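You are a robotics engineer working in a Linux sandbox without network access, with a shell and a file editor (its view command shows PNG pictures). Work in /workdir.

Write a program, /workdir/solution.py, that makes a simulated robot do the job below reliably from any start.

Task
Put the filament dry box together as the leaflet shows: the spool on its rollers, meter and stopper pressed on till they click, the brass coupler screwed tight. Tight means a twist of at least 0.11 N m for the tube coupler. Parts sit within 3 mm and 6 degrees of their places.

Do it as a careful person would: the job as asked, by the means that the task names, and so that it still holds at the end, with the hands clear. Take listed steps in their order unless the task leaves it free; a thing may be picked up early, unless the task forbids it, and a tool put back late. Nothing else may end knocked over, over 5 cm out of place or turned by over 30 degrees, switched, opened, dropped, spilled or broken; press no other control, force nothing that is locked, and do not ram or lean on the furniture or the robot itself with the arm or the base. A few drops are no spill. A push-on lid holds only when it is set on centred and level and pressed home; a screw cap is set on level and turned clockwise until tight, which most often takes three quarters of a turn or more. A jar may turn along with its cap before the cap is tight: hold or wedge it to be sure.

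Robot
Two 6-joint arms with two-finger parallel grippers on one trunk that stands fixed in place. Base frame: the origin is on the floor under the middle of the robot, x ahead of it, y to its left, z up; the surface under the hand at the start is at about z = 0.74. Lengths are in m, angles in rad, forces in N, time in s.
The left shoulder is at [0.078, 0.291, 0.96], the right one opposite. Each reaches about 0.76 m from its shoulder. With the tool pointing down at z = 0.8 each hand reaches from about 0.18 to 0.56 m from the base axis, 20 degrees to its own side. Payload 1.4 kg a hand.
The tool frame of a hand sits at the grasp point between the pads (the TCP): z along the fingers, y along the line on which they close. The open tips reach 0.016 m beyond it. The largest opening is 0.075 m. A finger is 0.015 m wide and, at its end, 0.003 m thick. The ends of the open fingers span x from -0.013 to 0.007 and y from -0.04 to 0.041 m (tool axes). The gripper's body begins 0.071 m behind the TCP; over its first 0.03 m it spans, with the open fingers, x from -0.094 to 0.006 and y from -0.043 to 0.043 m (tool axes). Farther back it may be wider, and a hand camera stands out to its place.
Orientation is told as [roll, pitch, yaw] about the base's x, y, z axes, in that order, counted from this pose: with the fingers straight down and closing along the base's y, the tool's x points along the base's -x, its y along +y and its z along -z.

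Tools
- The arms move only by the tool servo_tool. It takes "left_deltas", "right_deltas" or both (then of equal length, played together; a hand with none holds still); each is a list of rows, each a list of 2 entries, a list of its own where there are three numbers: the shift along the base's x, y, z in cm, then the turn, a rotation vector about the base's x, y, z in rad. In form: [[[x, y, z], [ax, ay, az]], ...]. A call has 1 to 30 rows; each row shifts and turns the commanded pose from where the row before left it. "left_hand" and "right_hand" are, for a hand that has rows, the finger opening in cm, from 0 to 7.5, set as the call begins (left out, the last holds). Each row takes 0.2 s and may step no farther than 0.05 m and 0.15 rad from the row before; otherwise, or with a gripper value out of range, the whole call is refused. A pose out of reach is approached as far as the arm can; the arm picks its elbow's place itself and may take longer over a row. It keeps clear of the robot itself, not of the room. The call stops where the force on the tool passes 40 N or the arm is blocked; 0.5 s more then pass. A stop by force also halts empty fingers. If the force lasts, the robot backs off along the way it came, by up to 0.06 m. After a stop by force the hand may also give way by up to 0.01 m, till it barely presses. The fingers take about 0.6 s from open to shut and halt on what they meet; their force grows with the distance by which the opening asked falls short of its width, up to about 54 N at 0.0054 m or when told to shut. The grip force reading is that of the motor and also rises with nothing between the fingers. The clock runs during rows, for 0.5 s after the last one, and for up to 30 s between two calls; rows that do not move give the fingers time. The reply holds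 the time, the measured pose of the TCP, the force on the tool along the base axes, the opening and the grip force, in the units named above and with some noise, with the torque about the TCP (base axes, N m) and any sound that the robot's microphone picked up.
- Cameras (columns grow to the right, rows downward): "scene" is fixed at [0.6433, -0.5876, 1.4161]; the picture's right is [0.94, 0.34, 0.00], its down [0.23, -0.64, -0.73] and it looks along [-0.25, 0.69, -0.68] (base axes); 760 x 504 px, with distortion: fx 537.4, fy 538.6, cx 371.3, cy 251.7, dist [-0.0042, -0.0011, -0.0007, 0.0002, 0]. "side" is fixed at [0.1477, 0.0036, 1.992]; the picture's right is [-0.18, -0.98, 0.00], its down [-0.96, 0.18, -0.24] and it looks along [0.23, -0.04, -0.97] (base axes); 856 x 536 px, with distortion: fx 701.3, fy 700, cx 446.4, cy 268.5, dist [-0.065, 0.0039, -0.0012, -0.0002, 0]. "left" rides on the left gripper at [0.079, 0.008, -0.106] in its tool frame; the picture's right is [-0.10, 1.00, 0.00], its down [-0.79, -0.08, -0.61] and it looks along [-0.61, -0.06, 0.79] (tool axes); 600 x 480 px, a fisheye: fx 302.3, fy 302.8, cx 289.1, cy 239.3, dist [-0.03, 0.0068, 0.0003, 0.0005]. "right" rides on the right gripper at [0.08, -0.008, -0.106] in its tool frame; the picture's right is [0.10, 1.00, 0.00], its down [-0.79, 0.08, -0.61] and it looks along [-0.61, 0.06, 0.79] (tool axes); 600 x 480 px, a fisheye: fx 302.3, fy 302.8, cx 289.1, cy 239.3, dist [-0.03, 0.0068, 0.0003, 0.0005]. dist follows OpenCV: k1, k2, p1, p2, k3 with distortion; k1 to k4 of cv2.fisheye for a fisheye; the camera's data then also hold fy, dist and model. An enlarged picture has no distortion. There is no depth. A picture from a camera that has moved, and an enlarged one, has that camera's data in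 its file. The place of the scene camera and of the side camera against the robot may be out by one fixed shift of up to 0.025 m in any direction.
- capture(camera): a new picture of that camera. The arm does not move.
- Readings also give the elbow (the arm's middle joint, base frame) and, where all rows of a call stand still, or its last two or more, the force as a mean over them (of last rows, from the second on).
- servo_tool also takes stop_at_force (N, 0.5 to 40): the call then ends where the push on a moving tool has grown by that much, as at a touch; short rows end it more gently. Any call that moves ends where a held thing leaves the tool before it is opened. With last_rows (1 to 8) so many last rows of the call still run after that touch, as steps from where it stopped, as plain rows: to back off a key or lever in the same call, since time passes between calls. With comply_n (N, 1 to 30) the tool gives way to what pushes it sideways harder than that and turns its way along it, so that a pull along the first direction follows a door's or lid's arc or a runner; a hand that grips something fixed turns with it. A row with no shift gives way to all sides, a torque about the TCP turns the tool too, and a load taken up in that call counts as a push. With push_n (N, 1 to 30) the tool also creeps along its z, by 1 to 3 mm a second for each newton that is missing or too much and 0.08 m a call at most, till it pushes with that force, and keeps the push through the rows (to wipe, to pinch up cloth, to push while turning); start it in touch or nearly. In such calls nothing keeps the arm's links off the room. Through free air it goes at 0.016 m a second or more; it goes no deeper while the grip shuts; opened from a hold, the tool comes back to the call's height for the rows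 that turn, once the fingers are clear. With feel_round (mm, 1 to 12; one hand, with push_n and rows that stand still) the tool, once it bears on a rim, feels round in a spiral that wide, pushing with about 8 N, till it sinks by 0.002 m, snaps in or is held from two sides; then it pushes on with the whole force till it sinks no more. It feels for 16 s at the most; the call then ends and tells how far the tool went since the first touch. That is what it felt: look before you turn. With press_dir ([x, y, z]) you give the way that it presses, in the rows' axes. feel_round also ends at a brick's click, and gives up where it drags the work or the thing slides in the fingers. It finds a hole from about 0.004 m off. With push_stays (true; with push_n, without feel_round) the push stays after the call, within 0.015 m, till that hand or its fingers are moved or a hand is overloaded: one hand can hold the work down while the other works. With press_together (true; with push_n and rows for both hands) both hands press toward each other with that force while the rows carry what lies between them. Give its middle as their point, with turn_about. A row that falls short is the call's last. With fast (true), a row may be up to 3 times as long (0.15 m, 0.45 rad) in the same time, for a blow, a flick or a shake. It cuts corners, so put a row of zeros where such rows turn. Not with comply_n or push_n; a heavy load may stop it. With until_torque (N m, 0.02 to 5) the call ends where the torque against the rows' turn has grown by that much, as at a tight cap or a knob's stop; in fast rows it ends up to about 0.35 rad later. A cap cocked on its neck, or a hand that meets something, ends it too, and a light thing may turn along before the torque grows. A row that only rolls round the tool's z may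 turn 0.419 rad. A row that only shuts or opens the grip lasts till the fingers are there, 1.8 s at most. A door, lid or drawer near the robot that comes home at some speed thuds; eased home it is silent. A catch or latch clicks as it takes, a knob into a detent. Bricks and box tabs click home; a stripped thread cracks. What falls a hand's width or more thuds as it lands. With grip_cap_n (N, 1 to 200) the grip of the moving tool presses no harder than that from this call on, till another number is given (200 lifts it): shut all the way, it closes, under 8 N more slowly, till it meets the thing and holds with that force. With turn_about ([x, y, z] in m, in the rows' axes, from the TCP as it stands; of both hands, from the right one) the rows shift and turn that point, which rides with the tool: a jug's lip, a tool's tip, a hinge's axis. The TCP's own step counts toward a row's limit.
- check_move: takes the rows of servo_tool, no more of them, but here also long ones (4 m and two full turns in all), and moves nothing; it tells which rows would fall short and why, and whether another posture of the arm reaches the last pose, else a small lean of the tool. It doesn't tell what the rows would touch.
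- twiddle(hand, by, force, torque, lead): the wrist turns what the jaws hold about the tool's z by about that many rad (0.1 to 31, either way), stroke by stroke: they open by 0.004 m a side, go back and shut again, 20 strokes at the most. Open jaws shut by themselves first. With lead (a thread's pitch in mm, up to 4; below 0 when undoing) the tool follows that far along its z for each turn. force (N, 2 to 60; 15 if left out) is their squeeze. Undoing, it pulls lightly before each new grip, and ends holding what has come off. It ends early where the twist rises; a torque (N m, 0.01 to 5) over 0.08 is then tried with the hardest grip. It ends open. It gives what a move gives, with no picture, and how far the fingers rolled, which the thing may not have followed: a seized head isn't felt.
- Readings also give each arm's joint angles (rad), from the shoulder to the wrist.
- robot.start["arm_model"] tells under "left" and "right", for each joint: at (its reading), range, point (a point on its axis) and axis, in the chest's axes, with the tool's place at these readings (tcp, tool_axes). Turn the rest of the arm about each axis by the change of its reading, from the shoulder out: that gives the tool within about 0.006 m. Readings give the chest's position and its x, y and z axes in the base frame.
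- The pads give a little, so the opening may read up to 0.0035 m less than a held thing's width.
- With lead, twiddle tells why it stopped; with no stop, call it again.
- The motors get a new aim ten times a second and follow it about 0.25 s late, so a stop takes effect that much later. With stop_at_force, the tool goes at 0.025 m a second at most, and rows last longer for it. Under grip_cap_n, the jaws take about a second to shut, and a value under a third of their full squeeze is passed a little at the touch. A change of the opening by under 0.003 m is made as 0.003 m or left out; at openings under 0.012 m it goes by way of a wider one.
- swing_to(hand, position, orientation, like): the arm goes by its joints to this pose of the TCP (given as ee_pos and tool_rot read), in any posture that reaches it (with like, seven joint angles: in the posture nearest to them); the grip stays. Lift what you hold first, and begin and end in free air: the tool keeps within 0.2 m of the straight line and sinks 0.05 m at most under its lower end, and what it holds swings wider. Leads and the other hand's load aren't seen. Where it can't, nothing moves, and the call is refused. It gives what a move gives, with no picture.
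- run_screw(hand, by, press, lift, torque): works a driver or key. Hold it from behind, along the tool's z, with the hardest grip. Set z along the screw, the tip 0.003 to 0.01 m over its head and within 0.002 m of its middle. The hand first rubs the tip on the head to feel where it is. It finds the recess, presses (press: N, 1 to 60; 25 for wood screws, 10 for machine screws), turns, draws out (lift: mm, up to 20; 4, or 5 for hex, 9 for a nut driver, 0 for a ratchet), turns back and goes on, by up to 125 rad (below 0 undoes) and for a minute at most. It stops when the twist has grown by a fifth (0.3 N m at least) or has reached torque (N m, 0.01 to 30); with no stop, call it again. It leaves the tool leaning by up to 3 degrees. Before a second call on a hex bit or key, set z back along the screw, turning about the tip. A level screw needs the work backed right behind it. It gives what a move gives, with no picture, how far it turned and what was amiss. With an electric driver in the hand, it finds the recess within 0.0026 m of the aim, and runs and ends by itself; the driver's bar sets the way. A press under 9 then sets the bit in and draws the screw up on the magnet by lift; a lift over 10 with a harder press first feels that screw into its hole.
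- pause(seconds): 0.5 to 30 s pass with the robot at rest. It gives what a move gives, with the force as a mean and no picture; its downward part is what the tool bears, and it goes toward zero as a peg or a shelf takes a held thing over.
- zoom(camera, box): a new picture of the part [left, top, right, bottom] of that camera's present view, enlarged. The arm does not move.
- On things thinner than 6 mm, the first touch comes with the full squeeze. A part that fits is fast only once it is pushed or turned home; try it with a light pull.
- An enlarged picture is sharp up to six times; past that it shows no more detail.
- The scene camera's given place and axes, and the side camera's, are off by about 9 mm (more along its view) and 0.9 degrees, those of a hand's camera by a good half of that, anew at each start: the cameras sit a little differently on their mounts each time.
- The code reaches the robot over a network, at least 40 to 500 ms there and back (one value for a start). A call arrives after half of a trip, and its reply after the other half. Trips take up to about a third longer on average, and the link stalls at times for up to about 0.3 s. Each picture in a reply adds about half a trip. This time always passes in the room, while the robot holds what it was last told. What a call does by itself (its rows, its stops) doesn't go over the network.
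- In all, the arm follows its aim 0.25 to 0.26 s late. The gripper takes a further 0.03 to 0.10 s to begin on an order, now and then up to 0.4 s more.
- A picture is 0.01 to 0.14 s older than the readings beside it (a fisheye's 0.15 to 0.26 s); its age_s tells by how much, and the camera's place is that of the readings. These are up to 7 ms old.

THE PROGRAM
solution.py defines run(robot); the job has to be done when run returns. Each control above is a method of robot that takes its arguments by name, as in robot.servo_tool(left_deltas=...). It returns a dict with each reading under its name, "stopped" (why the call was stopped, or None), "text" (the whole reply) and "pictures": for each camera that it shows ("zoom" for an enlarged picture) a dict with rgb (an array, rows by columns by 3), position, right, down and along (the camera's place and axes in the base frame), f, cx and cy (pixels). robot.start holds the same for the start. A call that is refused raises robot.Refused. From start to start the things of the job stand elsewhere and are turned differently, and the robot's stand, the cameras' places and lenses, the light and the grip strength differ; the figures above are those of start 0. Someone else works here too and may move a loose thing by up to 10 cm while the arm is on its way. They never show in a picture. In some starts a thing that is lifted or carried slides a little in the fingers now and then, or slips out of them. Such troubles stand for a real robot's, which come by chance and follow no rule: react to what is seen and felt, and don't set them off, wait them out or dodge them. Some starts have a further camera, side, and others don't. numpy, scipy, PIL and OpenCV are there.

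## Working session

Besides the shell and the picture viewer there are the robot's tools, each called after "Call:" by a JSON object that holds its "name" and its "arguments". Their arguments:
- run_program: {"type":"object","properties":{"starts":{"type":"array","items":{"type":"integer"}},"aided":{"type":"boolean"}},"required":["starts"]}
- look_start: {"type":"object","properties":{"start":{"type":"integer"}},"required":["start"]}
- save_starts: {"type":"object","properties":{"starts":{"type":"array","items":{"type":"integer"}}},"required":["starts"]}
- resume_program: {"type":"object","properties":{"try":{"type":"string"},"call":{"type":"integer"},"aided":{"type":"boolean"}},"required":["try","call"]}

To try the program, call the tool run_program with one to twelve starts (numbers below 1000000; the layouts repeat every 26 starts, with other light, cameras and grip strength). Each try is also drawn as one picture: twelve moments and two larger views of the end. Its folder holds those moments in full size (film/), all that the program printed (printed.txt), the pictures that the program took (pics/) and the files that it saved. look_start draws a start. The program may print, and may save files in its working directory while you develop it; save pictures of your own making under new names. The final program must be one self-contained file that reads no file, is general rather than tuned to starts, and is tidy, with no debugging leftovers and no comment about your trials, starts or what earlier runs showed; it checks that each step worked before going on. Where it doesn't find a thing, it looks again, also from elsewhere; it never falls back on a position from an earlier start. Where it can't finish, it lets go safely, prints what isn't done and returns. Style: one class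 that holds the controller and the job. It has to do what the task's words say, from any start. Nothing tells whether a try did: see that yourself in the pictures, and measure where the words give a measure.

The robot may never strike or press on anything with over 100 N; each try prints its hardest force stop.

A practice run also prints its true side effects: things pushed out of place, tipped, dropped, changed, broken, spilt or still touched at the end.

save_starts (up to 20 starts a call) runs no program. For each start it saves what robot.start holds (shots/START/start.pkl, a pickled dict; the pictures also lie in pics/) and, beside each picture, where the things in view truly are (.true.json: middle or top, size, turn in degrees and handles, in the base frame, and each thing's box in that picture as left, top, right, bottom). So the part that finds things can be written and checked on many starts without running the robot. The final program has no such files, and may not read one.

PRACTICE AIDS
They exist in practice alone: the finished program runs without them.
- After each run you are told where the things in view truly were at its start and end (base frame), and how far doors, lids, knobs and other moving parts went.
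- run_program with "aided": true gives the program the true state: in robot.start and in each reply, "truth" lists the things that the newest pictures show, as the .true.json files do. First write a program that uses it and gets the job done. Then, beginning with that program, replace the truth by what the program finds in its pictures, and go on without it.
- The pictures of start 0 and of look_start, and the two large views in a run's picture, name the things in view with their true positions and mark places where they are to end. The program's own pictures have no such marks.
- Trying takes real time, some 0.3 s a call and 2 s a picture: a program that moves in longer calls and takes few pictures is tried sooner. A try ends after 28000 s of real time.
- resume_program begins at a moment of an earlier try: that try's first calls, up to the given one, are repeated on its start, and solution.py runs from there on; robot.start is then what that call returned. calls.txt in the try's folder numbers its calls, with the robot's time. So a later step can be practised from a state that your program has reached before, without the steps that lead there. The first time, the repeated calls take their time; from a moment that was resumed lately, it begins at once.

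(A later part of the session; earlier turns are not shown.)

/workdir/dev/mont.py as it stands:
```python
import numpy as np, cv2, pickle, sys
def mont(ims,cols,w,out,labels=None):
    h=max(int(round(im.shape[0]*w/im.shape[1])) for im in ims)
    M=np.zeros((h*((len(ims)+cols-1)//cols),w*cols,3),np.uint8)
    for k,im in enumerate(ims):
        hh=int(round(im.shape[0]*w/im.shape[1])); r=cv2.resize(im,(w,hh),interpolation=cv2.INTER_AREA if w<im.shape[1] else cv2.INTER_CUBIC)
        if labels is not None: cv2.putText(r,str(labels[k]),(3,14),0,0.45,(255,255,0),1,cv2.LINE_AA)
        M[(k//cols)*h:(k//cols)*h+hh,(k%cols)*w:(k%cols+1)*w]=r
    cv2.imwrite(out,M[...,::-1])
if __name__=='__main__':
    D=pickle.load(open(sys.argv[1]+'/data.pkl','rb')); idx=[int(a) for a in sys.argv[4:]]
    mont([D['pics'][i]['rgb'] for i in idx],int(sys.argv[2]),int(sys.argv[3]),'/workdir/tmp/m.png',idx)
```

```bash
cd /workdir
for s in 190 191 194; do echo == $s; ls runs/053_start$s | head; ls runs/053_start$s/pics | wc -l; done; cat src/h_survey.py
```

```text
== 190
calls.txt
film
film.png
pics
printed.txt
solution.py
404
== 191
calls.txt
film
film.png
pics
printed.txt
solution.py
162
== 194
calls.txt
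film
film.png
pics
printed.txt
solution.py
302

    def others(self, *things):
        """The shapes and poses of all things but some."""
        return [(other.kind.shape, other.pose) for other in self.things.values() if all(other is not thing for thing in things)]

    def move(self, thing, motion):
        """Note that a thing has moved, and so the parts that sit on it."""
        for each in self.things.values():
            if each is thing or rides_on(each, thing):
                each.pose = nudged(np.eye(4), between(np.eye(4), motion @ each.pose))

    def shift_to(self, thing, frame):
        """Note a new pose of a thing. A seated hood takes the base along."""
        if thing.name == "hood" and thing.carrier:
            self.move(thing.carrier, footprint(frame) @ inverse(footprint(thing.pose)))
        self.move(thing, frame @ inverse(thing.pose))

    def close_up(self, arm, thing, margin=0.012):
        model = thing.kind.shape
        return self.look_at(arm, carry(thing.pose, model.centre), 0.42 * length(model.high - model.low) + margin)

    def best_fit(self, thing, view, start, likely, possible, steps, reach, enough):
        """Fit a thing's shape to a view. While its support is not enough, it is also tried from some steps away,
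        and such a fit is taken if it explains clearly more of the picture.

        likely and possible are the errors of the pose to start from, each as six columns of small motions.
        """
        attempt = functools.partial(fit, thing.kind.shape, views=[view], count=int(400 + 5000 * thing.kind.size), others=self.others(thing))
        best = attempt(start, spread=likely @ likely.T, reaches=[each for each in (6, 4, 3, 2, 1, 0.7, 0.5) if each <= reach])
        to_beat = 1.15 * best.explained + 0.006
        for step in steps:
            if best.support < enough and best.seen > GLIMPSE:
                other = attempt(nudged(start, step), spread=possible @ possible.T, reaches=(reach + 4, 4, 2, 1, 0.7, 0.5))
                merit = other.explained / (1 + 1.5 * length(between(start, other.pose)[3:]))
                if merit > to_beat and other.seen > GLIMPSE:
                    best, to_beat = other, merit
        return best

    def refit(self, thing, view, spread=(0.003, 0.04), least=SURE):
        """Refine a thing's pose from one view; returns False if the view shows that it is not there."""
        start, likely, possible = thing.pose, np.repeat(spread, 3), np.repeat((0.005, min(0.1, 0.006 / thing.kind.size)), 3)
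        if is_level(thing):
            start = standing(top_of(thing), heading(start)) @ shift(-Z * thing.kind.shape.high[2])
            likely[3:5] = possible[3:5] = OFF_LEVEL
        steps = np.c_[1.6 * ring(8), self.random.normal(size=(8, 4)) * [0.4, 1, 1, 1]] * possible
        if thing.name == "hood" and thing.carrier is None:      # its long edges fit wherever it lies along them
            steps = np.r_[np.outer([-0.03, -0.015, 0.015, 0.03], np.r_[start[:3, 0], 0, 0, 0]), steps]
        found = self.best_fit(thing, view, start, np.diag(likely), np.diag(possible), steps, 6, CLEAR)
        if found.support >= least:
            self.shift_to(thing, found.pose)
        return found.support >= least or found.seen <= GLIMPSE

    def track(self, carrier, view):
        """Refit a thing that should have stayed in its place and may be largely hidden."""
        return self.refit(carrier, view, (0.002, 0.01), 0.7 * SURE)

    # ------------------------------------------------------------ finding things

    def viewpoints(self, arm, points, distances, count=2500):
        """Random free postures in which the hand's camera looks down at one of the points, with the camera's poses."""
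        draw = self.random.uniform
        targets = points[self.random.integers(len(points), size=count)]
        bearing = np.arctan2(targets[:, 1] - arm.foot[1, 3], targets[:, 0] - arm.foot[0, 3])
        tools = (spins(Z, bearing) @ spins(Y, draw(-0.8, 0.3, count)) @ spins(X, draw(-0.4, 0.4, count))
                 @ spins(Z, draw(-1.9, 1.9, count)) @ spin(Y * np.pi))
        rays = sight_lines(arm.lens, draw((0.3, 0.15), (0.7, 0.4), (count, 2)) * arm.size) * draw(*distances, (count, 1))
        tools[:, :3, 3] = targets - (tools[:, :3, :3] @ carry(arm.mount, rays)[..., None])[..., 0]
        joints = joints_for(arm, tools)
        good = (joint_room(joints) > 0.07) & (joints[:, 2] > 0.85) & (tools[:, 2, 3] > 0.83)
        good[good] = arm_clearance(arm, joints[good], self.balls_of(arm, OPEN), self.obstacles() + self.unseen) > PADDING
        return joints[good], tools[good] @ arm.mount

    def sight_quality(self, arm, cameras, points):
        """For each camera pose, how well it shows each point: 0 if hidden, 1 from straight above at 0.3 m."""
        pixels = np.clip(project(arm.lens, carry_each(np.linalg.inv(cameras), points)), 0, arm.size - 1).astype(int)
        offsets = cameras[:, None, :3, 3] - points
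        steep = unit(offsets)[..., 2]
        return (arm.sight[pixels[..., 1], pixels[..., 0]] * in_sight(cameras[:, None, :3, 3], points, self.obstacles(*self.lost))
                * (steep > 0.6) * steep * 0.3 / length(offsets))

    def vantage(self, arm, spots, wanted, distances, bonus=None):
        """Go where the hand's camera best shows the wanted spots; returns how much each is wanted after that."""
        joints, cameras = self.viewpoints(arm, spots[wanted > 0.3 * np.median(wanted)], distances)
        quality = self.sight_quality(arm, cameras, spots)
        gain = quality @ wanted
        gain = gain / max(gain.max(initial=0), 1e-9) - 0.1 * np.abs(joints - arm.joints).max(1)
        for best in np.argsort(-gain - (bonus(joints, cameras) if bonus else 0))[:5]:
            with contextlib.suppress(NoWay):
                self.travel(arm, joints[best], OPEN)
                return wanted * (1 - 0.6 * np.minimum(quality[best], 1))
        raise NoWay(f"no place for the {arm.name} hand to look from")

    def survey(self):
        """Look over the table with both hands, learn the arms' errors from the base, and find the things.

        Parts that are not found for sure are noted as lost.
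        """
        spots, wanted = spots_in(np.array([[0.19, -0.55], [0.7, 0.41]]), 0.05), 1.0
        for arm in self.arms[::-1]:
            self.choose(arm)
            arm.sight = cv2.erode(open_sight(self.picture(arm)), np.ones((25, 25)), borderValue=0)
            own_side, own_fingers, support = np.where(spots[:, 1] * arm.side > -0.17, 1, 0.05), [], 0
            for step in range(12):
                known = [s.joints for s in self.sightings if s.arm is arm]
                if len(known) >= 6 and step >= 7:
                    break
                bonus = functools.partial(self.new_look_at_base, arm, known) if len(known) < 6 else None
                wanted = self.vantage(arm, spots, wanted * own_side, (0.33, 0.47), bonus) / own_side
                if step < 2 or step < 5 and support < CLEAR:
                    own_fingers.append(self.look_at(arm, true_tool(arm)[:3, 3], 0.05))
                    support = self.sight_fingers(arm, own_fingers)
                self.views.append(self.picture(arm))
                self.sight_base(self.views[-1])
                self.views[-1].blurs.clear()
            self.park(arm)
            self.views = [self.posed(view) for view in self.views]
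            sure = self.identify("hood")
        doubtful = ["hood"] * (not sure) + [name for name in SEARCH_ORDER if not self.identify(name) and name in PARTS]
        if "base" not in self.things or "board" not in self.things:
            raise Trouble("the base and its board were not found")
        self.board, self.unseen, self.views = self.things.pop("board"), [], []
        self.lost = [self.things.setdefault(name, new_thing(name, shift(-Z) @ self.board.pose)) for name in doubtful]

    def new_look_at_base(self, arm, known, joints, cameras):
        """What it is worth to see the base from postures unlike the known ones."""
        base = self.things.get("base")
        outline = carry(base.pose if base else standing([0.46, -0.04, BOARD]), block((-0.1, 0.1), (-0.05, 0.05), (0.031,)))
        novelty = np.min([length((joints - q) * [2, 1, 1, 1, 2, 0.6]) for q in known] + [np.full(len(joints), 1.5)], 0)
        return self.sight_quality(arm, cameras, outline).all(1) * (0.3 + 0.5 * novelty)

    def identify(self, name):
        """Take the best candidate in the survey's views for a thing; returns whether it is a good one."""
        kind = KINDS[name.split()[0]]
        self.things.pop(name, None)
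        found = candidates(kind, self.views, WORK_AREA, [TABLE + 0.003 * (kind.size < LARGE)], self.things.values())
        if found:
            self.things[name] = new_thing(name, found[0].pose)
            self.orient(self.things[name], self.views)
        return bool(found) and found[0].score > 0.7 * LIKELY

    def orient(self, thing, views):
        """Tell how a part lies that looks much the same in several ways."""
        if thing.name not in ("hood", *FASTENED) or thing.carrier and thing.name != "hood":
            return
        views, before = best_views(views, carry(thing.pose, thing.kind.core), self.others(thing), 5), thing.pose
        attempt = functools.partial(fit, thing.kind.shape, views=views, spread=np.repeat([0.002, 0.002 / thing.kind.size], 3),
                                    reaches=(5, 3, 2, 1), count=int(150 + 4000 * thing.kind.size), others=self.others(thing))
        if thing.name in FASTENED:
            rests = [standing(thing.pose[:3, 3], yaw * DEG) @ tilt for tilt, yaws in thing.kind.rests for yaw in yaws]
            best = max(map(attempt, rests), key=lambda found: found.explained)
            if best.explained > 1.1 * attempt(thing.pose).explained + 0.004:
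                thing.pose = best.pose @ spin(X * np.pi * (thing.name in PRESSED and best.pose[:3, 2] @ before[:3, 2] < -0.7))
        if thing.name in PRESSED:
            thing.pose = thing.pose @ spin(X * np.pi * is_upside_down(thing, views))
        if thing.name == "meter":
            face_up = thing.pose[2, 2] > 0.7
            thing.kind = KINDS["meter"] if face_up else UPSET_METER
            thing.pose = thing.pose @ spin(Z * np.pi * (face_up and reads_upside_down(thing.pose, views)))
        elif thing.name == "hood" and not any(other.carrier is thing for other in self.things.values()):
            if attempt(thing.pose @ spin(Z * np.pi)).explained > 1.06 * attempt(thing.pose).explained:
                thing.pose = thing.pose @ spin(Z * np.pi)
        alike = thing.pose @ thing.kind.turns
        thing.pose = alike[length(turn_of(alike @ inverse(before))).argmin()]

    def examine(self, arm, thing):
        """Have a close look at a loose part; returns whether it lies the way that it was thought to."""
        view, before = self.close_up(arm, thing, 0.02), thing.pose
        if not self.refit(thing, view, (0.004, 0.08)):
            raise self.missing(thing)
        self.orient(thing, [view])
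        return length(between(before, thing.pose)[3:]) < 30 * DEG

    def study(self, thing):
        """Look along a small part that lies on its side, to tell its ends apart."""
        def end_on(_, cameras):
            shown = self.sight_quality(arm, cameras, spots).all(1)
            return 3 * shown * np.abs(unit(cameras[:, :3, 3] - thing.pose[:3, 3]) @ thing.pose[:3, 2])

        spots = thing.pose[:3, 3] + block((-0.02, 0.02), (-0.02, 0.02), (0.014,))
        for arm in self.nearest_first(thing.pose):
            with contextlib.suppress(NoWay):
                self.choose(arm)
                self.vantage(arm, spots, np.ones(len(spots)), (0.16, 0.28), end_on)
                return self.examine(arm, thing)

    def find(self, thing):
        """Look for a thing that isn't where it was. A base is known by what is on it."""
        hood, spool = self.things["hood"], self.things["spool"]
        if thing.name != "base":
            self.search_for(thing, KINDS["fallen hood"] if thing is hood and hood.carrier is None else thing.kind)
        elif length(hood.pose[:2, 3] - thing.pose[:2, 3]) < 0.04:
            beneath = inverse(footprint(hood.pose)) @ footprint(thing.pose)
            self.search_for(hood, hood.kind)
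            self.move(thing, footprint(hood.pose) @ beneath @ inverse(footprint(thing.pose)))
        else:
            self.search_for(thing, KINDS["loaded base"] if spool.carrier else thing.kind)

    def search_for(self, thing, kind):
        """Look for a thing of some appearance: round its last place first, then all over the table.

        It may have pushed loose parts aside, so those that the views don't show in their places are looked for as well.
        """
        place, views = thing.pose[:3, 3], []
        for radius, count in ((0.14, 4), (0.24, 4), (1, 10)):
            area = np.clip([place[:2] - radius, place[:2] + radius], *WORK_AREA)
            spots = spots_in(area, min(radius / 4, 0.05))
            wanted = 1 / (0.5 + length(spots[:, :2] - place[:2]) / radius)
            self.unseen = [upright_box(*area.T / MM, (700, (BOARD + min(kind.size, 0.175)) / MM))]
            for arm in self.nearest_first(thing.pose)[:1 if radius < 0.2 else 2]:
                self.choose(arm)
                for _ in range(count if radius < 0.2 else count // 2):
                    wanted = self.vantage(arm, spots, wanted, (0.22, 0.33) if radius < 0.2 else (0.3, 0.45))
                    views.append(self.picture(arm))
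            strays = [other for other in self.things.values() if other is not thing and other.name in PARTS and other.name != "hood"
                      and other.carrier is None and is_gone(other, views, self.others(other, thing))]
            if self.spot(thing, kind, views, area, strays):
                for k, stray in enumerate(strays):
                    self.spot(stray, stray.kind, views, area, strays[k:])
                self.unseen = []
                return
        raise Trouble(f"the {thing.name} was not found")

    def spot(self, thing, kind, views, area, strays):
        """Take a thing's pose from views that show it in an area, on the table or on other things; returns whether they do.

        A doubtful find counts only if there is no clear one, and not for a part that was bound to its carrier.
        """
        known = [other for other in self.things.values()
                 if all(other is not each for each in (thing, *strays)) and not rides_on(other, thing)]
        tops = [carry(other.pose, other.kind.shape.corners)[:, 2].max() for other in known if other.kind.name != "leaflet"
                and length(other.pose[:2, 3] - np.clip(other.pose[:2, 3], *area)) < other.kind.size / 2]
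        guises, found = [kind] + [KINDS["glaring cartridge"]] * (kind.name == "cartridge"), []
        for top, guise in itertools.product((0, max(tops, default=0))[:1 if thing.name == "base" else 2], guises):
            if not any(map(is_clear, found)):
                levels = np.arange(TABLE + 0.003, max(top + 0.005, BOARD), 2.5 * kind.voxel)
                found += filter(is_clear if is_bound(thing) else is_likely, candidates(guise, views, area, levels, known))
        if found:
            frame = max(found, key=is_clear).pose
            keeps_way = thing.name in ("base", "hood") or thing.carrier is not None
            self.shift_to(thing, frame @ spin(Z * np.pi * (keeps_way and frame[:3, 0] @ thing.pose[:3, 0] < 0)))
            self.orient(thing, views)
        return bool(found)

    def sight_base(self, view):
        """Use a view of the base, where it shows well, to refine the calibration."""
        base, arm = self.things.get("base"), view.arm
        guesses = [base.pose] if base else []
        if not any(s.arm is arm for s in self.sightings):
            guesses += [g.pose for g in distinct(search(KINDS["base"], [view], WORK_AREA, [BOARD]), 0.04, 0.3)[:3]]
        fits = [fit(SHAPES["base"], guess, [view], [0.03] * 3 + [0.1] * 3, (25, 15, 8, 4, 2, 1, 1)) for guess in guesses]
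        found = max(fits, key=lambda f: f.support, default=None)
        if found is None or found.support < 0.42 or found.seen < 0.2:
            return found
        if base is None:
            base = self.things["base"] = new_thing("base", found.pose)
        if found.pose[:3, 0] @ base.pose[:3, 0] < 0:
            found.pose = found.pose @ spin(Z * np.pi)
        self.sightings.append(Record(arm=arm, joints=view.joints, from_camera=inverse(view.pose) @ found.pose))
        errors, base.pose = calibrate(self.arms, self.sightings, base.pose)
        for each, values in zip(self.arms, errors):
            each.errors = values
        return found
```

View /workdir/runs/053_start191/film.png

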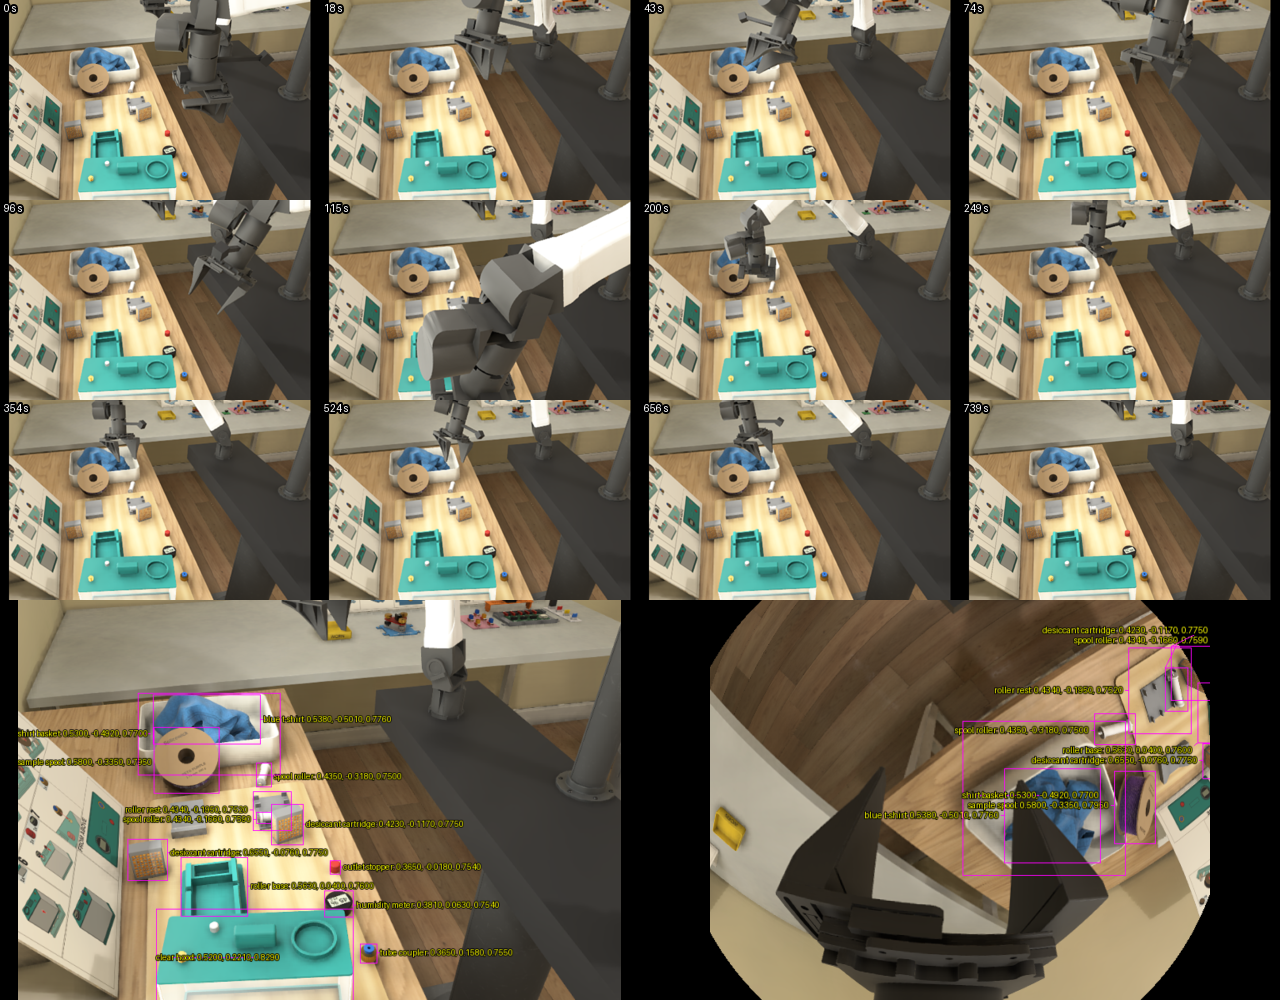

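```bash
cd /workdir; ls -l --time-style=full-iso runs/053_start*/film.png | awk '{print $7,$9}'; ls runs/053_start191/pics | tail -12; tail -8 runs/053_start191/calls.txt | cut -c1-250; cat runs/053_start191/pics/$(ls runs/053_start191/pics | grep json | tail -1) | head -c 700; echo; cat tmp/pk.py; cat dev/views.py; cat src/f_search.py
```

```text
00:00:00.000000000 runs/053_start185/film.png
00:00:00.000000000 runs/053_start186/film.png
00:00:00.000000000 runs/053_start187/film.png
00:00:00.000000000 runs/053_start188/film.png
00:00:00.000000000 runs/053_start189/film.png
00:00:00.000000000 runs/053_start190/film.png
00:00:00.000000000 runs/053_start191/film.png
00:00:00.000000000 runs/053_start192/film.png
00:00:00.000000000 runs/053_start193/film.png
00:00:00.000000000 runs/053_start194/film.png
00:00:00.000000000 runs/053_start195/film.png
00:00:00.000000000 runs/053_start196/film.png
174_right.json
174_right.png
176_right.json
176_right.png
179_right.json
179_right.png
181_right.json
181_right.png
183_right.json
183_right.png
185_right.json
185_right.png
146 691.0 s capture
147 694.4 s servo_tool
148 694.6 s capture
149 699.2 s servo_tool
150 699.5 s capture
151 704.0 s servo_tool
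152 704.2 s capture
153 739.1 s servo_tool
{"position": [0.4011, -0.3347, 1.0321], "right": [-0.6324, 0.7581, -0.1594], "down": [0.6767, 0.6407, 0.3628], "along": [0.3772, 0.1215, -0.9182], "f": 302.3, "cx": 289.1, "cy": 239.3, "fy": 302.8, "dist": [-0.03, 0.0068, 0.0003, 0.0005], "model": "fisheye", "age_s": 0.228}
"""montage of the program's pictures nearest to some robot times: pk.py folder t1 t2 ... (kind 'w' whole)"""
import sys,glob,os,json; sys.path.insert(0,'/workdir/dev')
from mont import mont
import cv2
ims=[];labs=[]
for spec in sys.argv[3:]:
    s,ts=spec.split(':'); f='/workdir/runs/'+s
    calls=[l.split() for l in open(f+'/calls.txt') if 'capture' in l or 'zoom' in l]
    F=[p for p in sorted(glob.glob(f+'/pics/*.png'),key=lambda f:int(os.path.basename(f).split('_')[0])) if not os.path.basename(p).startswith('000_')]
    assert len(F)==len(calls),(len(F),len(calls))
    for t in ts.split(','):
        k=min(range(len(calls)),key=lambda i:abs(float(calls[i][1])-float(t)))
        ims.append(cv2.imread(F[k])[...,::-1]); labs.append(f'{s[4:]} {calls[k][1]}s')
mont(ims,int(sys.argv[1]),int(sys.argv[2]),'/workdir/tmp/m.png',labs)
"""views of a run between two calls, posed with the run's final calibration"""
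import sys; sys.path.insert(0,'/workdir/dev')
from devjob import *
class Fake:
    start={}; truth={}; n=0; t=0
def load_views(folder,first,last,zooms=False):
    job=Dev.resume(Fake(),folder+'/state_end.pkl'); rp=Replay(folder); out=[]; files=list(rp.files); joints={}
    for n,(name,k,r) in enumerate(rp.log,1):
        if isinstance(r,str): continue
        if 'left_ee_pos' in r:
            for arm in job.arms: joints[arm.name]=(solve_joints(inverse(arm.foot)@job.reported_tool(r,arm.name)),r[arm.name+'_opening'])
        for a,p in (r.get('pictures') or {}).items():
            f=files.pop(0)
            if first<=n<=last and (name=='capture' or zooms and name=='zoom'):
                arm=job.arms[k['camera']=='right']; lens=arm.lens if name=='capture' else {x:p[x] for x in('f','cx','cy')}
                v=job.posed(Record(rgb=cv2.imread(f)[...,::-1].copy(),lens=lens,arm=arm,joints=joints[arm.name][0],opening=joints[arm.name][1])); v.n=n; v.truth=r.get('truth'); out.append(v)
    return job,out
def joints_at(job,folder,n):
    rp=Replay(folder)
    for name,k,r in rp.log[:n][::-1]:
        if not isinstance(r,str) and 'left_ee_pos' in r: return [solve_joints(inverse(arm.foot)@job.reported_tool(r,arm.name)) for arm in job.arms]


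# ---------------------------------------------------------------- searching by colour

WOOD_COLOURED = ("lit granule", "lit card")
LARGE = 0.29        # things of this size lie flat on the table
GLIMPSE = 0.1       # a view with less of a thing's edges can't tell that it is gone
LIKELY = 0.55       # least score of a thing that is searched for
SURE, CLEAR, PLAIN = 0.22, 0.45, 0.6        # shares of edges found: the least that counts, good, very good
# Radii (mm) of two circles on a part's end, and how many times as bright as the outer the inner is at least on its top.
TOP_FACES = {"stopper": ((2.5, 6.7), 0.8), "meter": ((7.5, 17.5), 1.55)}


def spots_in(area, spacing):
    return block(*(np.arange(low, high, spacing) for low, high in area.T), (BOARD + 0.014,))


def open_sight(view):
    """Which pixels of a view are covered neither by the hand nor by the rim of the lens."""
    if view.open is None:
        height, width = view.rgb.shape[:2]
        grid = np.stack(np.meshgrid(np.arange(3, width, 6), np.arange(3, height, 6)), -1)
        rays = sight_lines(view.lens, grid.reshape(-1, 2))
        free = (rays[:, 2] > np.cos(58 * DEG)) & ~hidden(view.pose[:3, 3], carry(view.pose, rays), view.blockers)
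        free = cv2.erode(free.reshape(grid.shape[:2]).astype(np.uint8), np.ones((3, 3)))
        view.open = cv2.resize(free, (width, height), interpolation=cv2.INTER_NEAREST)
    return view.open


def depth_map(view, others):
    """Distance from the camera to the (shape, pose) pairs, for each pixel of a view."""
    height, width = view.rgb.shape[:2]
    grid = np.stack(np.meshgrid(np.arange(2, width, 4), np.arange(2, height, 4)), -1)
    depths = first_hits(view.pose[:3, 3], sight_lines(view.lens, grid.reshape(-1, 2)) @ view.pose[:3, :3].T, others)
    depths = np.minimum(depths, 9).reshape(grid.shape[:2]).astype(np.float32)
    return cv2.resize(cv2.erode(depths, np.ones((2, 2))), (width, height), interpolation=cv2.INTER_NEAREST)


def colour_volumes(views, paints, axes, others):
    """For each paint and each voxel (z, x, y) of a grid, the share of the views in which the voxel shows that paint."""
    floor = np.stack(np.meshgrid(*axes[:2], [0], indexing="ij"), -1)[:, :, 0].astype(np.float32)
    votes = np.zeros((len(axes[2]), *floor.shape[:2], len(paints)), np.float32)
    weights = np.full((*votes.shape[:3], 1), 5, np.float32)
    for view in views:
        tones = np.log(cv2.GaussianBlur(view.rgb.astype(np.float32), (0, 0), 1.05) + 4) - view.tone
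        layers = [likeness(tones, PAINT_NAMES.index(paint)) for paint in paints] + [open_sight(view) * depth_map(view, others)]
        layers = np.dstack(layers).astype(np.float32)
        for k, height in enumerate(axes[2]):
            local = carry((inverse(view.pose) @ shift(Z * height)).astype(np.float32), floor)
            shown = cv2.remap(layers, project(view.lens, local).astype(np.float32), None, cv2.INTER_NEAREST)
            distances = length(local)[..., None]
            weight = (distances < shown[..., -1:]) * (local[..., 2:] > 0.02) / (0.04 + distances ** 2)
            votes[k] += weight * shown[..., :-1]
            weights[k] += weight
    return np.ascontiguousarray(np.moveaxis(votes / weights, -1, 0))


@functools.lru_cache
def templates(name, rest):
    """For each paint of a resting thing, points about it with the share of the views from above that show them so."""
    kind, tilt = KINDS[name], KINDS[name].rests[rest][0]
    corners = carry(tilt, kind.shape.corners)
    low, high = corners.min(0), corners.max(0)
    points = np.random.default_rng(0).uniform(low - kind.voxel * (X + Y) * 2.5, high + kind.voxel * (2.5 - Z), (6000, 3))
    seen = []
    for k in range(14):
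        eye = (low + high) / 2 + turn(Z * k * 2.4) @ turn(Y * 0.23 * np.sqrt(k)) @ Z * 0.4
        local = carry(inverse(tilt), np.r_[[eye], points])
        seen.append(cast(kind.shape, local[0], unit(local[1:] - local[0]))[1])
    seen, result = np.array(seen), []
    for paint in kind.paints:
        shares = np.mean(seen == PAINT_NAMES.index(paint.split()[-1]), 0, np.float32)
        unlike = (shares < 0.3 * shares.max()) & (np.mean(seen < 0, 0) < (0.35 if paint in WOOD_COLOURED else 2))
        chosen = np.r_[np.flatnonzero(shares >= 0.65 * shares.max())[:50], np.flatnonzero(unlike)[:80]]
        result.append((points[chosen] - Z * low[2], shares[chosen]))
    return shift(-Z * low[2]) @ tilt, result


def concordance(volume, cells, shares, size):
    """For each place of a template in a volume, how well the two agree: 1 if fully, 0 if not at all."""
    total, squares, products = np.zeros((3, *size), np.float32)
    for (i, j, k), share in zip(cells, shares - shares.mean()):
        window = volume[k, i:i + size[0], j:j + size[1]]
        total += window
        squares += window * window
        products += share * window
    return 2 * products / (squares - 2 * shares.mean() * total + shares @ shares + 1e-3)


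def search(kind, views, area, levels, others=()):
    """Likely poses of a kind of thing that rests at one of the levels, the best first."""
    rests = [templates(kind.name, rest) for rest in range(len(kind.rests))]
    every = np.concatenate([points for _, paints in rests for points, _ in paints])
    pad = int(length(every[:, :2]).max() / kind.voxel) + 1
    axes = [np.arange(low - pad * kind.voxel, high + pad * kind.voxel, kind.voxel) for low, high in area.T]
    axes.append(np.arange(min(levels), max(levels) + every[:, 2].max() + kind.voxel, kind.voxel))
    volumes = colour_volumes(views, kind.paints, axes, others)
    size, found = np.array(volumes.shape[2:]) - 2 * pad, []
    for number, ((_, yaws), (rest, paints)) in enumerate(zip(kind.rests, rests)):
        for yaw, level in itertools.product(yaws, levels):
            frame, scores = standing(Z * level, yaw * DEG), -0.12 * (number > 0) - 0.05 * (level > levels[0])
            for volume, (points, shares) in zip(volumes, paints):
                cells = np.round((carry(frame, points) - Z * axes[2][0]) / kind.voxel).astype(int) + [pad, pad, 0]
                scores = scores + concordance(volume, cells, shares, size) / len(paints)
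            peaks = np.argwhere((scores == cv2.dilate(scores, np.ones((7, 7)))) & (scores > 0.15))
            found += [Record(score=scores[i, j], pose=shift([axes[0][i + pad], axes[1][j + pad], 0]) @ frame @ rest)
                      for i, j in peaks]
    return sorted(found, key=lambda guess: -guess.score)[:1500]


def distinct(guesses, apart, turned=np.pi):
    """The guesses without those that lie as near to a better one as the given distance and angle."""
    kept = []
    for guess in guesses:
        if not any(length(guess.pose[:3, 3] - other.pose[:3, 3]) < apart
                   and np.trace(guess.pose[:3, :3].T @ other.pose[:3, :3]) >= 1 + 2 * np.cos(turned) - 1e-6 for other in kept):
            kept.append(guess)
            if len(kept) == 70:
                break
    return kept


def best_views(views, points, others, count):
    """The views that show most of some points, from nearby and from different sides."""
    usable = []
    for view in views:
        eye, shown = view.pose[:3, 3], points[in_picture(view, points, 8)]
        share = np.sum(~hidden(eye, shown, [*view.blockers, *others])) / len(points)
        if share > 0.2:
            usable.append(Record(view=view, direction=unit(eye - points.mean(0)), merit=share / length(eye - points.mean(0))))
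    chosen = []
    while usable and len(chosen) < count:
        best = usable.pop(int(np.argmax([each.merit for each in usable])))
        chosen.append(best.view)
        for each in usable:
            each.merit *= min(1, 0.5 + length(each.direction - best.direction))
    return chosen


def is_clear(candidate):
    return candidate.score > LIKELY


def is_likely(candidate):
    return is_clear(candidate) or candidate.support > 1.2 * SURE


def candidates(kind, views, area, levels, things):
    """Poses of a kind of thing whose colours and edges the views show where no known thing is, the best first.

    The edges are checked where the colours fit best, and at the other places till they fit somewhere.
    """
    others = [(thing.kind.shape, thing.pose) for thing in things]
    solids = [solid for thing in things for solid in placed(thing.kind.solids, thing.pose)]
    guesses = search(kind, views, area, levels, others)
    if guesses:
        cores = carry_each(np.array([guess.pose for guess in guesses]), kind.core)
        guesses = list(itertools.compress(guesses, clearance(cores, np.zeros(cores.shape[1]), solids) > -0.008))
    grain, found = kind.voxel / MM, []
    spread = np.array([2 * kind.voxel] * 3 + [0.12] * 3)
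    if kind.size > LARGE:
        spread[2:5] = 0.001, 0.002, 0.002
    for rank, guess in enumerate(distinct(guesses, 4 * kind.voxel, 28 * DEG)):
        if (rank >= 16 or guess.score < 0.55 * guesses[0].score) and any(map(is_likely, found)):
            break
        chosen = best_views(views, carry(guess.pose, kind.core), others, 4)
        result = fit(kind.shape, guess.pose, chosen, spread, (2.5 * grain, 1.6 * grain, grain, 3, 2.5), 160, others=others)
        result.score = result.support + 0.5 * guess.score
        if all(length(result.pose[:3, 3] - thing.pose[:3, 3]) > 0.012 for thing in things if kind.name.endswith(thing.kind.name)):
            found.append(result)
        for view in chosen:
            view.blurs.clear()
    return sorted(found, key=lambda result: -result.score)


def is_gone(thing, views, others):
    """Whether views show a thing's place, but not the thing."""
    chosen = best_views(views, carry(thing.pose, thing.kind.core), others, 4)
    found = fit(thing.kind.shape, thing.pose, chosen, np.repeat([0.003, 0.05], 3), (5, 3, 2.5), 160, others=others)
    return found.seen > 5 * GLIMPSE and found.support < 0.7 * SURE


def contrast(view, patches, average):
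    """How many times as bright a view shows the first of two patches of points as the second; nan if the robot hides one."""
    pixels = project(view.lens, carry(inverse(view.pose), patches))
    shades = cv2.remap(view.rgb, pixels.astype(np.float32), None, cv2.INTER_LINEAR).mean(2) + 1
    shown = [~hidden(view.pose[:3, 3], patch, view.blockers) for patch in patches]
    first, second = (average(shade[free]) if free.mean() > 0.4 else np.nan for shade, free in zip(shades, shown))
    return first / second


def is_upside_down(thing, views):
    """Whether views show the stopper's hole or the meter's blank back at the end that its pose has as its top."""
    radii, least = TOP_FACES[thing.name]
    circles, evidence = np.multiply.outer(radii, np.c_[ring(48), np.zeros(48)]) * MM, []
    for view in views:
        eye = carry(inverse(thing.pose), view.pose[:3, 3])
        end = thing.pose @ shift(Z * np.sign(eye[2]) * thing.kind.shape.high[2])
        like_top = np.log(contrast(view, carry(end, circles), np.median) / least)
        evidence.append(like_top * np.sign(eye[2]) * max(abs(unit(eye)[2]) - 0.3, 0) / length(eye) ** 2)
    return np.nansum(evidence) < 0


def reads_upside_down(meter, views):
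    """Whether views show the blank corner of the meter's display opposite to where a pose has it."""
    corner = block(np.linspace(-11, -4, 8), np.linspace(-6, -2.5, 4), (8,)) * MM
    return np.nansum([np.log(contrast(view, carry(meter, [corner, corner * [-1, -1, 1]]), np.mean)) for view in views]) < 0
```

View /workdir/runs/053_start194/film.png

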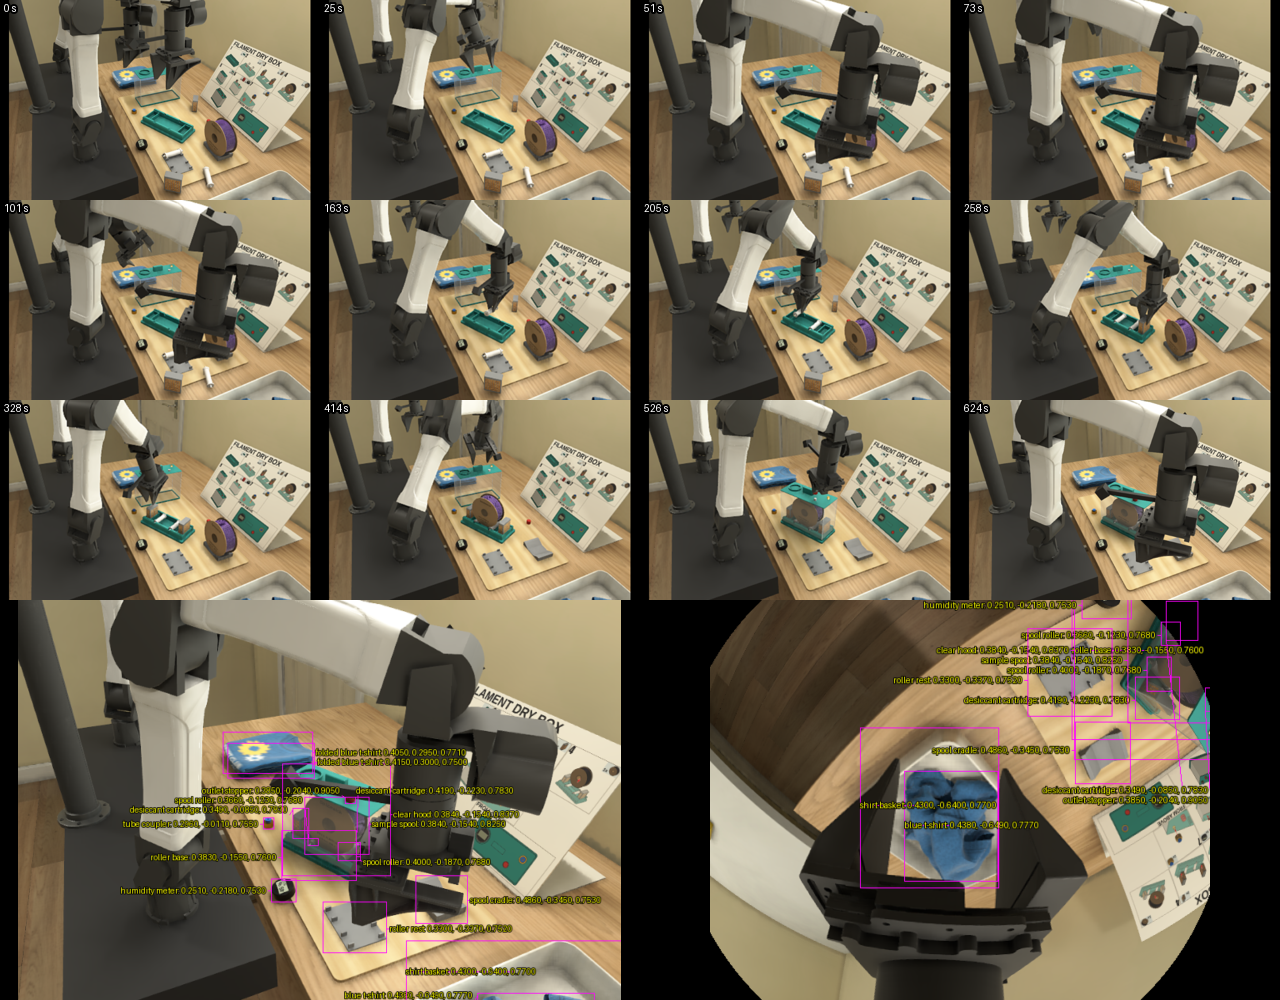

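View /workdir/runs/053_start190/film.png

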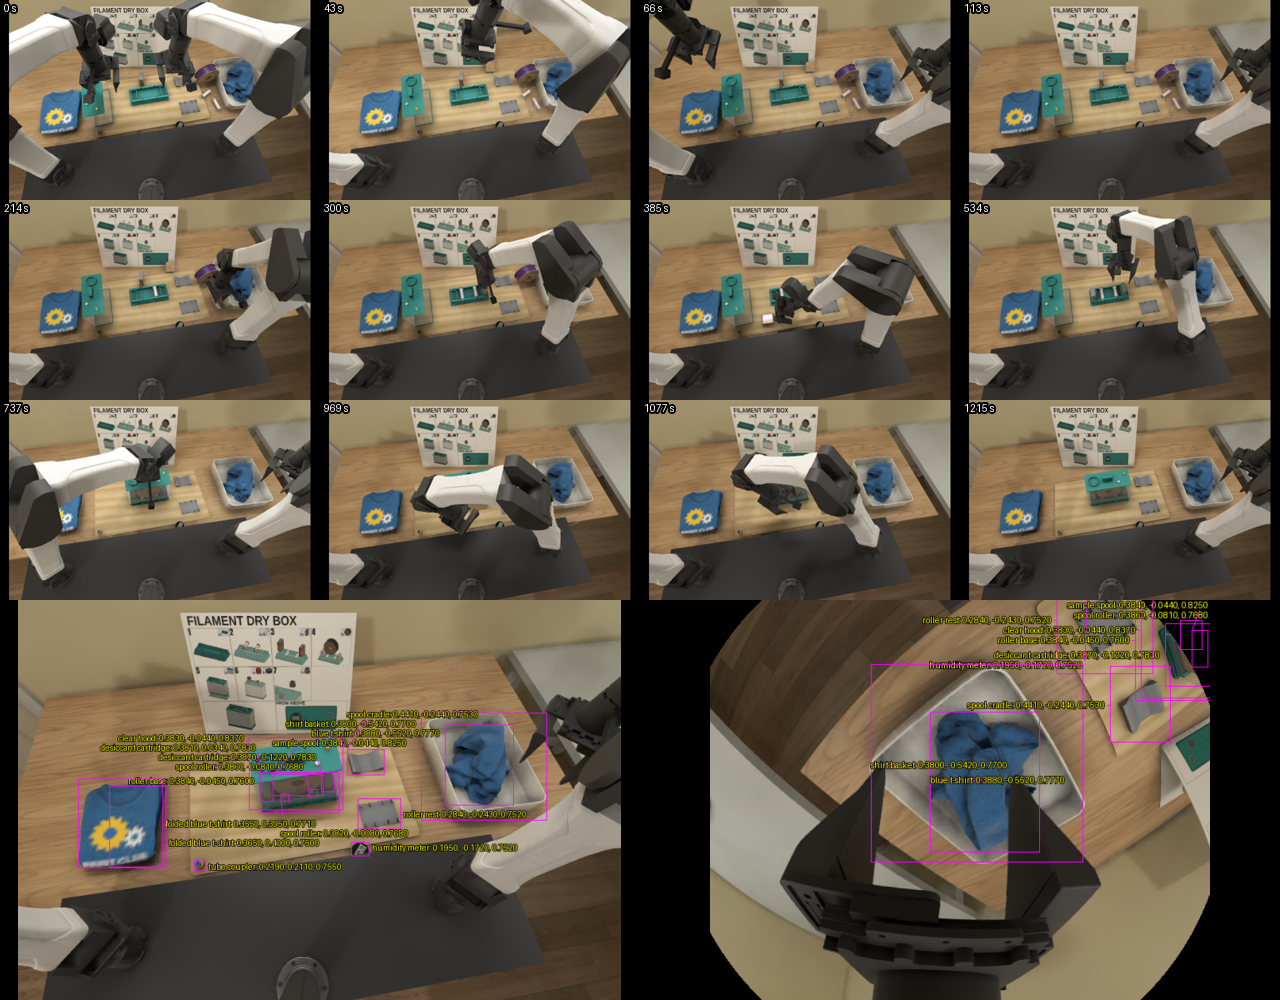

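```bash
cd /workdir; tail -32 runs/053_start194/calls.txt | tr '\n' ';'; echo; cat dev/harness.py | head -90; python3 tmp/pk.py 4 400 053_start194:575,580,585,590 053_start191:650,694,699,704 053_start190:900,969,1077,1150
```

```text
317 561.2 s servo_tool;318 563.8 s servo_tool;319 563.9 s zoom;320 570.7 s servo_tool;321 570.8 s zoom;322 574.9 s servo_tool;323 575.0 s zoom;324 578.5 s servo_tool;325 578.6 s zoom;326 582.1 s servo_tool;327 582.2 s zoom;328 585.7 s servo_tool;329 585.8 s zoom;330 589.3 s servo_tool;331 589.3 s zoom;332 592.9 s servo_tool;333 593.0 s zoom;334 596.4 s servo_tool;335 596.5 s zoom;336 599.9 s servo_tool;337 600.0 s zoom;338 603.5 s servo_tool;339 603.6 s zoom;340 607.0 s servo_tool;341 607.1 s zoom;342 610.5 s servo_tool;343 610.6 s zoom;344 614.1 s servo_tool;345 614.2 s zoom;346 617.7 s servo_tool;347 617.8 s zoom;348 624.0 s servo_tool;
"""dev harness: loads src/*.py, records replies, replays them"""
import sys,os,glob,pickle,time,traceback,shutil
os.environ.setdefault('OPENBLAS_NUM_THREADS','1')
sys.path.insert(0,'/workdir/dev')
SRC=os.environ.get('SRC','/workdir/src')
SOURCE=''.join(open(f).read() for f in sorted(glob.glob(SRC+'/[a-y]*.py')))
def load(text,name):
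    open(name,'w').write(text); exec(compile(text,name,'exec'),globals())
load(SOURCE,os.path.abspath('loaded.py') if '/runs/' in os.getcwd() else '/workdir/tmp/loaded.py')
cv2.setNumThreads(1)
np.set_printoptions(suppress=True,precision=1,linewidth=170)
NAMES={'roller base':'base','clear hood':'hood','sample spool':'spool','spool roller':'roller','desiccant cartridge':'cartridge','humidity meter':'meter','outlet stopper':'stopper','tube coupler':'coupler','dry box leaflet':'leaflet','shirt basket':'basket'}
class Tap:
    """wraps the robot; keeps replies (without pixels) and the newest truth"""
    def __init__(s,robot):
        s.r=robot; s.start=robot.start; s.Refused=robot.Refused; s.log=[]; s.truth={}; s.n=0; s.t=0; s.note(robot.start)
    def note(s,r):
        s.t=r.get('t',s.t); new={}
        for t in r.get('truth') or []:
            if t['name'] in NAMES: new.setdefault(NAMES[t['name']],[]).append(t)
        for k,v in new.items():
            if k in('roller','cartridge') and len(v)<2:
                v=v+sorted(s.truth.get(k,[]),key=lambda t:-length(np.subtract(t['centre'],v[0]['centre'])))[:1]
            s.truth[k]=v
    def __getattr__(s,name):
        def f(**k):
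            s.n+=1
            try: r=getattr(s.r,name)(**k)
            except s.Refused as e: s.log.append((name,k,str(e))); raise
            c=dict(r)
            if 'pictures' in c: c['pictures']={a:{x:y for x,y in p.items() if x!='rgb'} for a,p in c['pictures'].items()}
            s.log.append((name,k,c)); s.note(r); return r
        return f
    def save(s): pickle.dump(dict(start=dict(s.start),log=s.log),open('tape.pkl','wb'))
class Done(BaseException): pass
class Replay:
    class Refused(Exception): pass
    def __init__(s,folder,stop=10**9):
        d=pickle.load(open(folder+'/tape.pkl','rb')); s.start=d['start']; s.log=d['log']; s.i=0; s.folder=folder; s.stop=stop
        s.files=[f for f in sorted(glob.glob(folder+'/pics/*.png'),key=lambda f:int(os.path.basename(f).split('_')[0])) if not os.path.basename(f).startswith('000_')]
        s.files=s.files[-sum(len(r.get('pictures') or {}) for _,_,r in s.log if not isinstance(r,str)):]
    def __getattr__(s,name):
        def f(**k):
            if s.i>=min(len(s.log),s.stop): raise Done('end of tape')
            n,kk,r=s.log[s.i]; s.i+=1
            if n!=name: raise Done(f'diverged at {s.i}: {name} vs {n}')
            if isinstance(r,str): raise s.Refused(r)
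            r=dict(r)
            if r.get('pictures'): r['pictures']={a:{**p,'rgb':cv2.imread(s.files.pop(0))[...,::-1].copy()} for a,p in r['pictures'].items()}
            return r
        return f
def centre_of(thing,frame=None):
    frame=thing.pose if frame is None else frame
    return carry(frame,thing.kind.shape.centre)
def overlay(view,items,k=1,crop=False):
    im=np.clip(view.rgb.astype(np.float32)*170/np.exp(view.tone[1]),0,255).astype(np.uint8)
    im=cv2.resize(im,None,fx=k,fy=k,interpolation=cv2.INTER_CUBIC); allp=[]
    for n,(model,frame) in enumerate(items):
        pixel=length(carry(frame,model.centre)-view.pose[:3,3])/view.lens['f']
        e=visible_edges(model,frame,view,max(.3*MM,pixel*.5),int(np.clip(length(model.high-model.low)/pixel*k*1.2,60,900)),[it for j,it in enumerate(items) if j!=n])
        px=(project(view.lens,carry(inverse(view.pose)@frame,e.points))+.5)*k-.5; allp.append(px)
        for x,y in px: cv2.circle(im,(int(x*16),int(y*16)),16,(255,0,255),-1,cv2.LINE_AA,4)
    if crop and sum(map(len,allp))>5:
        a=np.concatenate(allp); c=(a.min(0)+a.max(0))/2; h=int((a.max(0)-a.min(0)).max()*.6+12)
        im=cv2.getRectSubPix(im,(2*h,2*h),(float(int(c[0]))+.5,float(int(c[1]))+.5))
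    return im
from mont import mont
```

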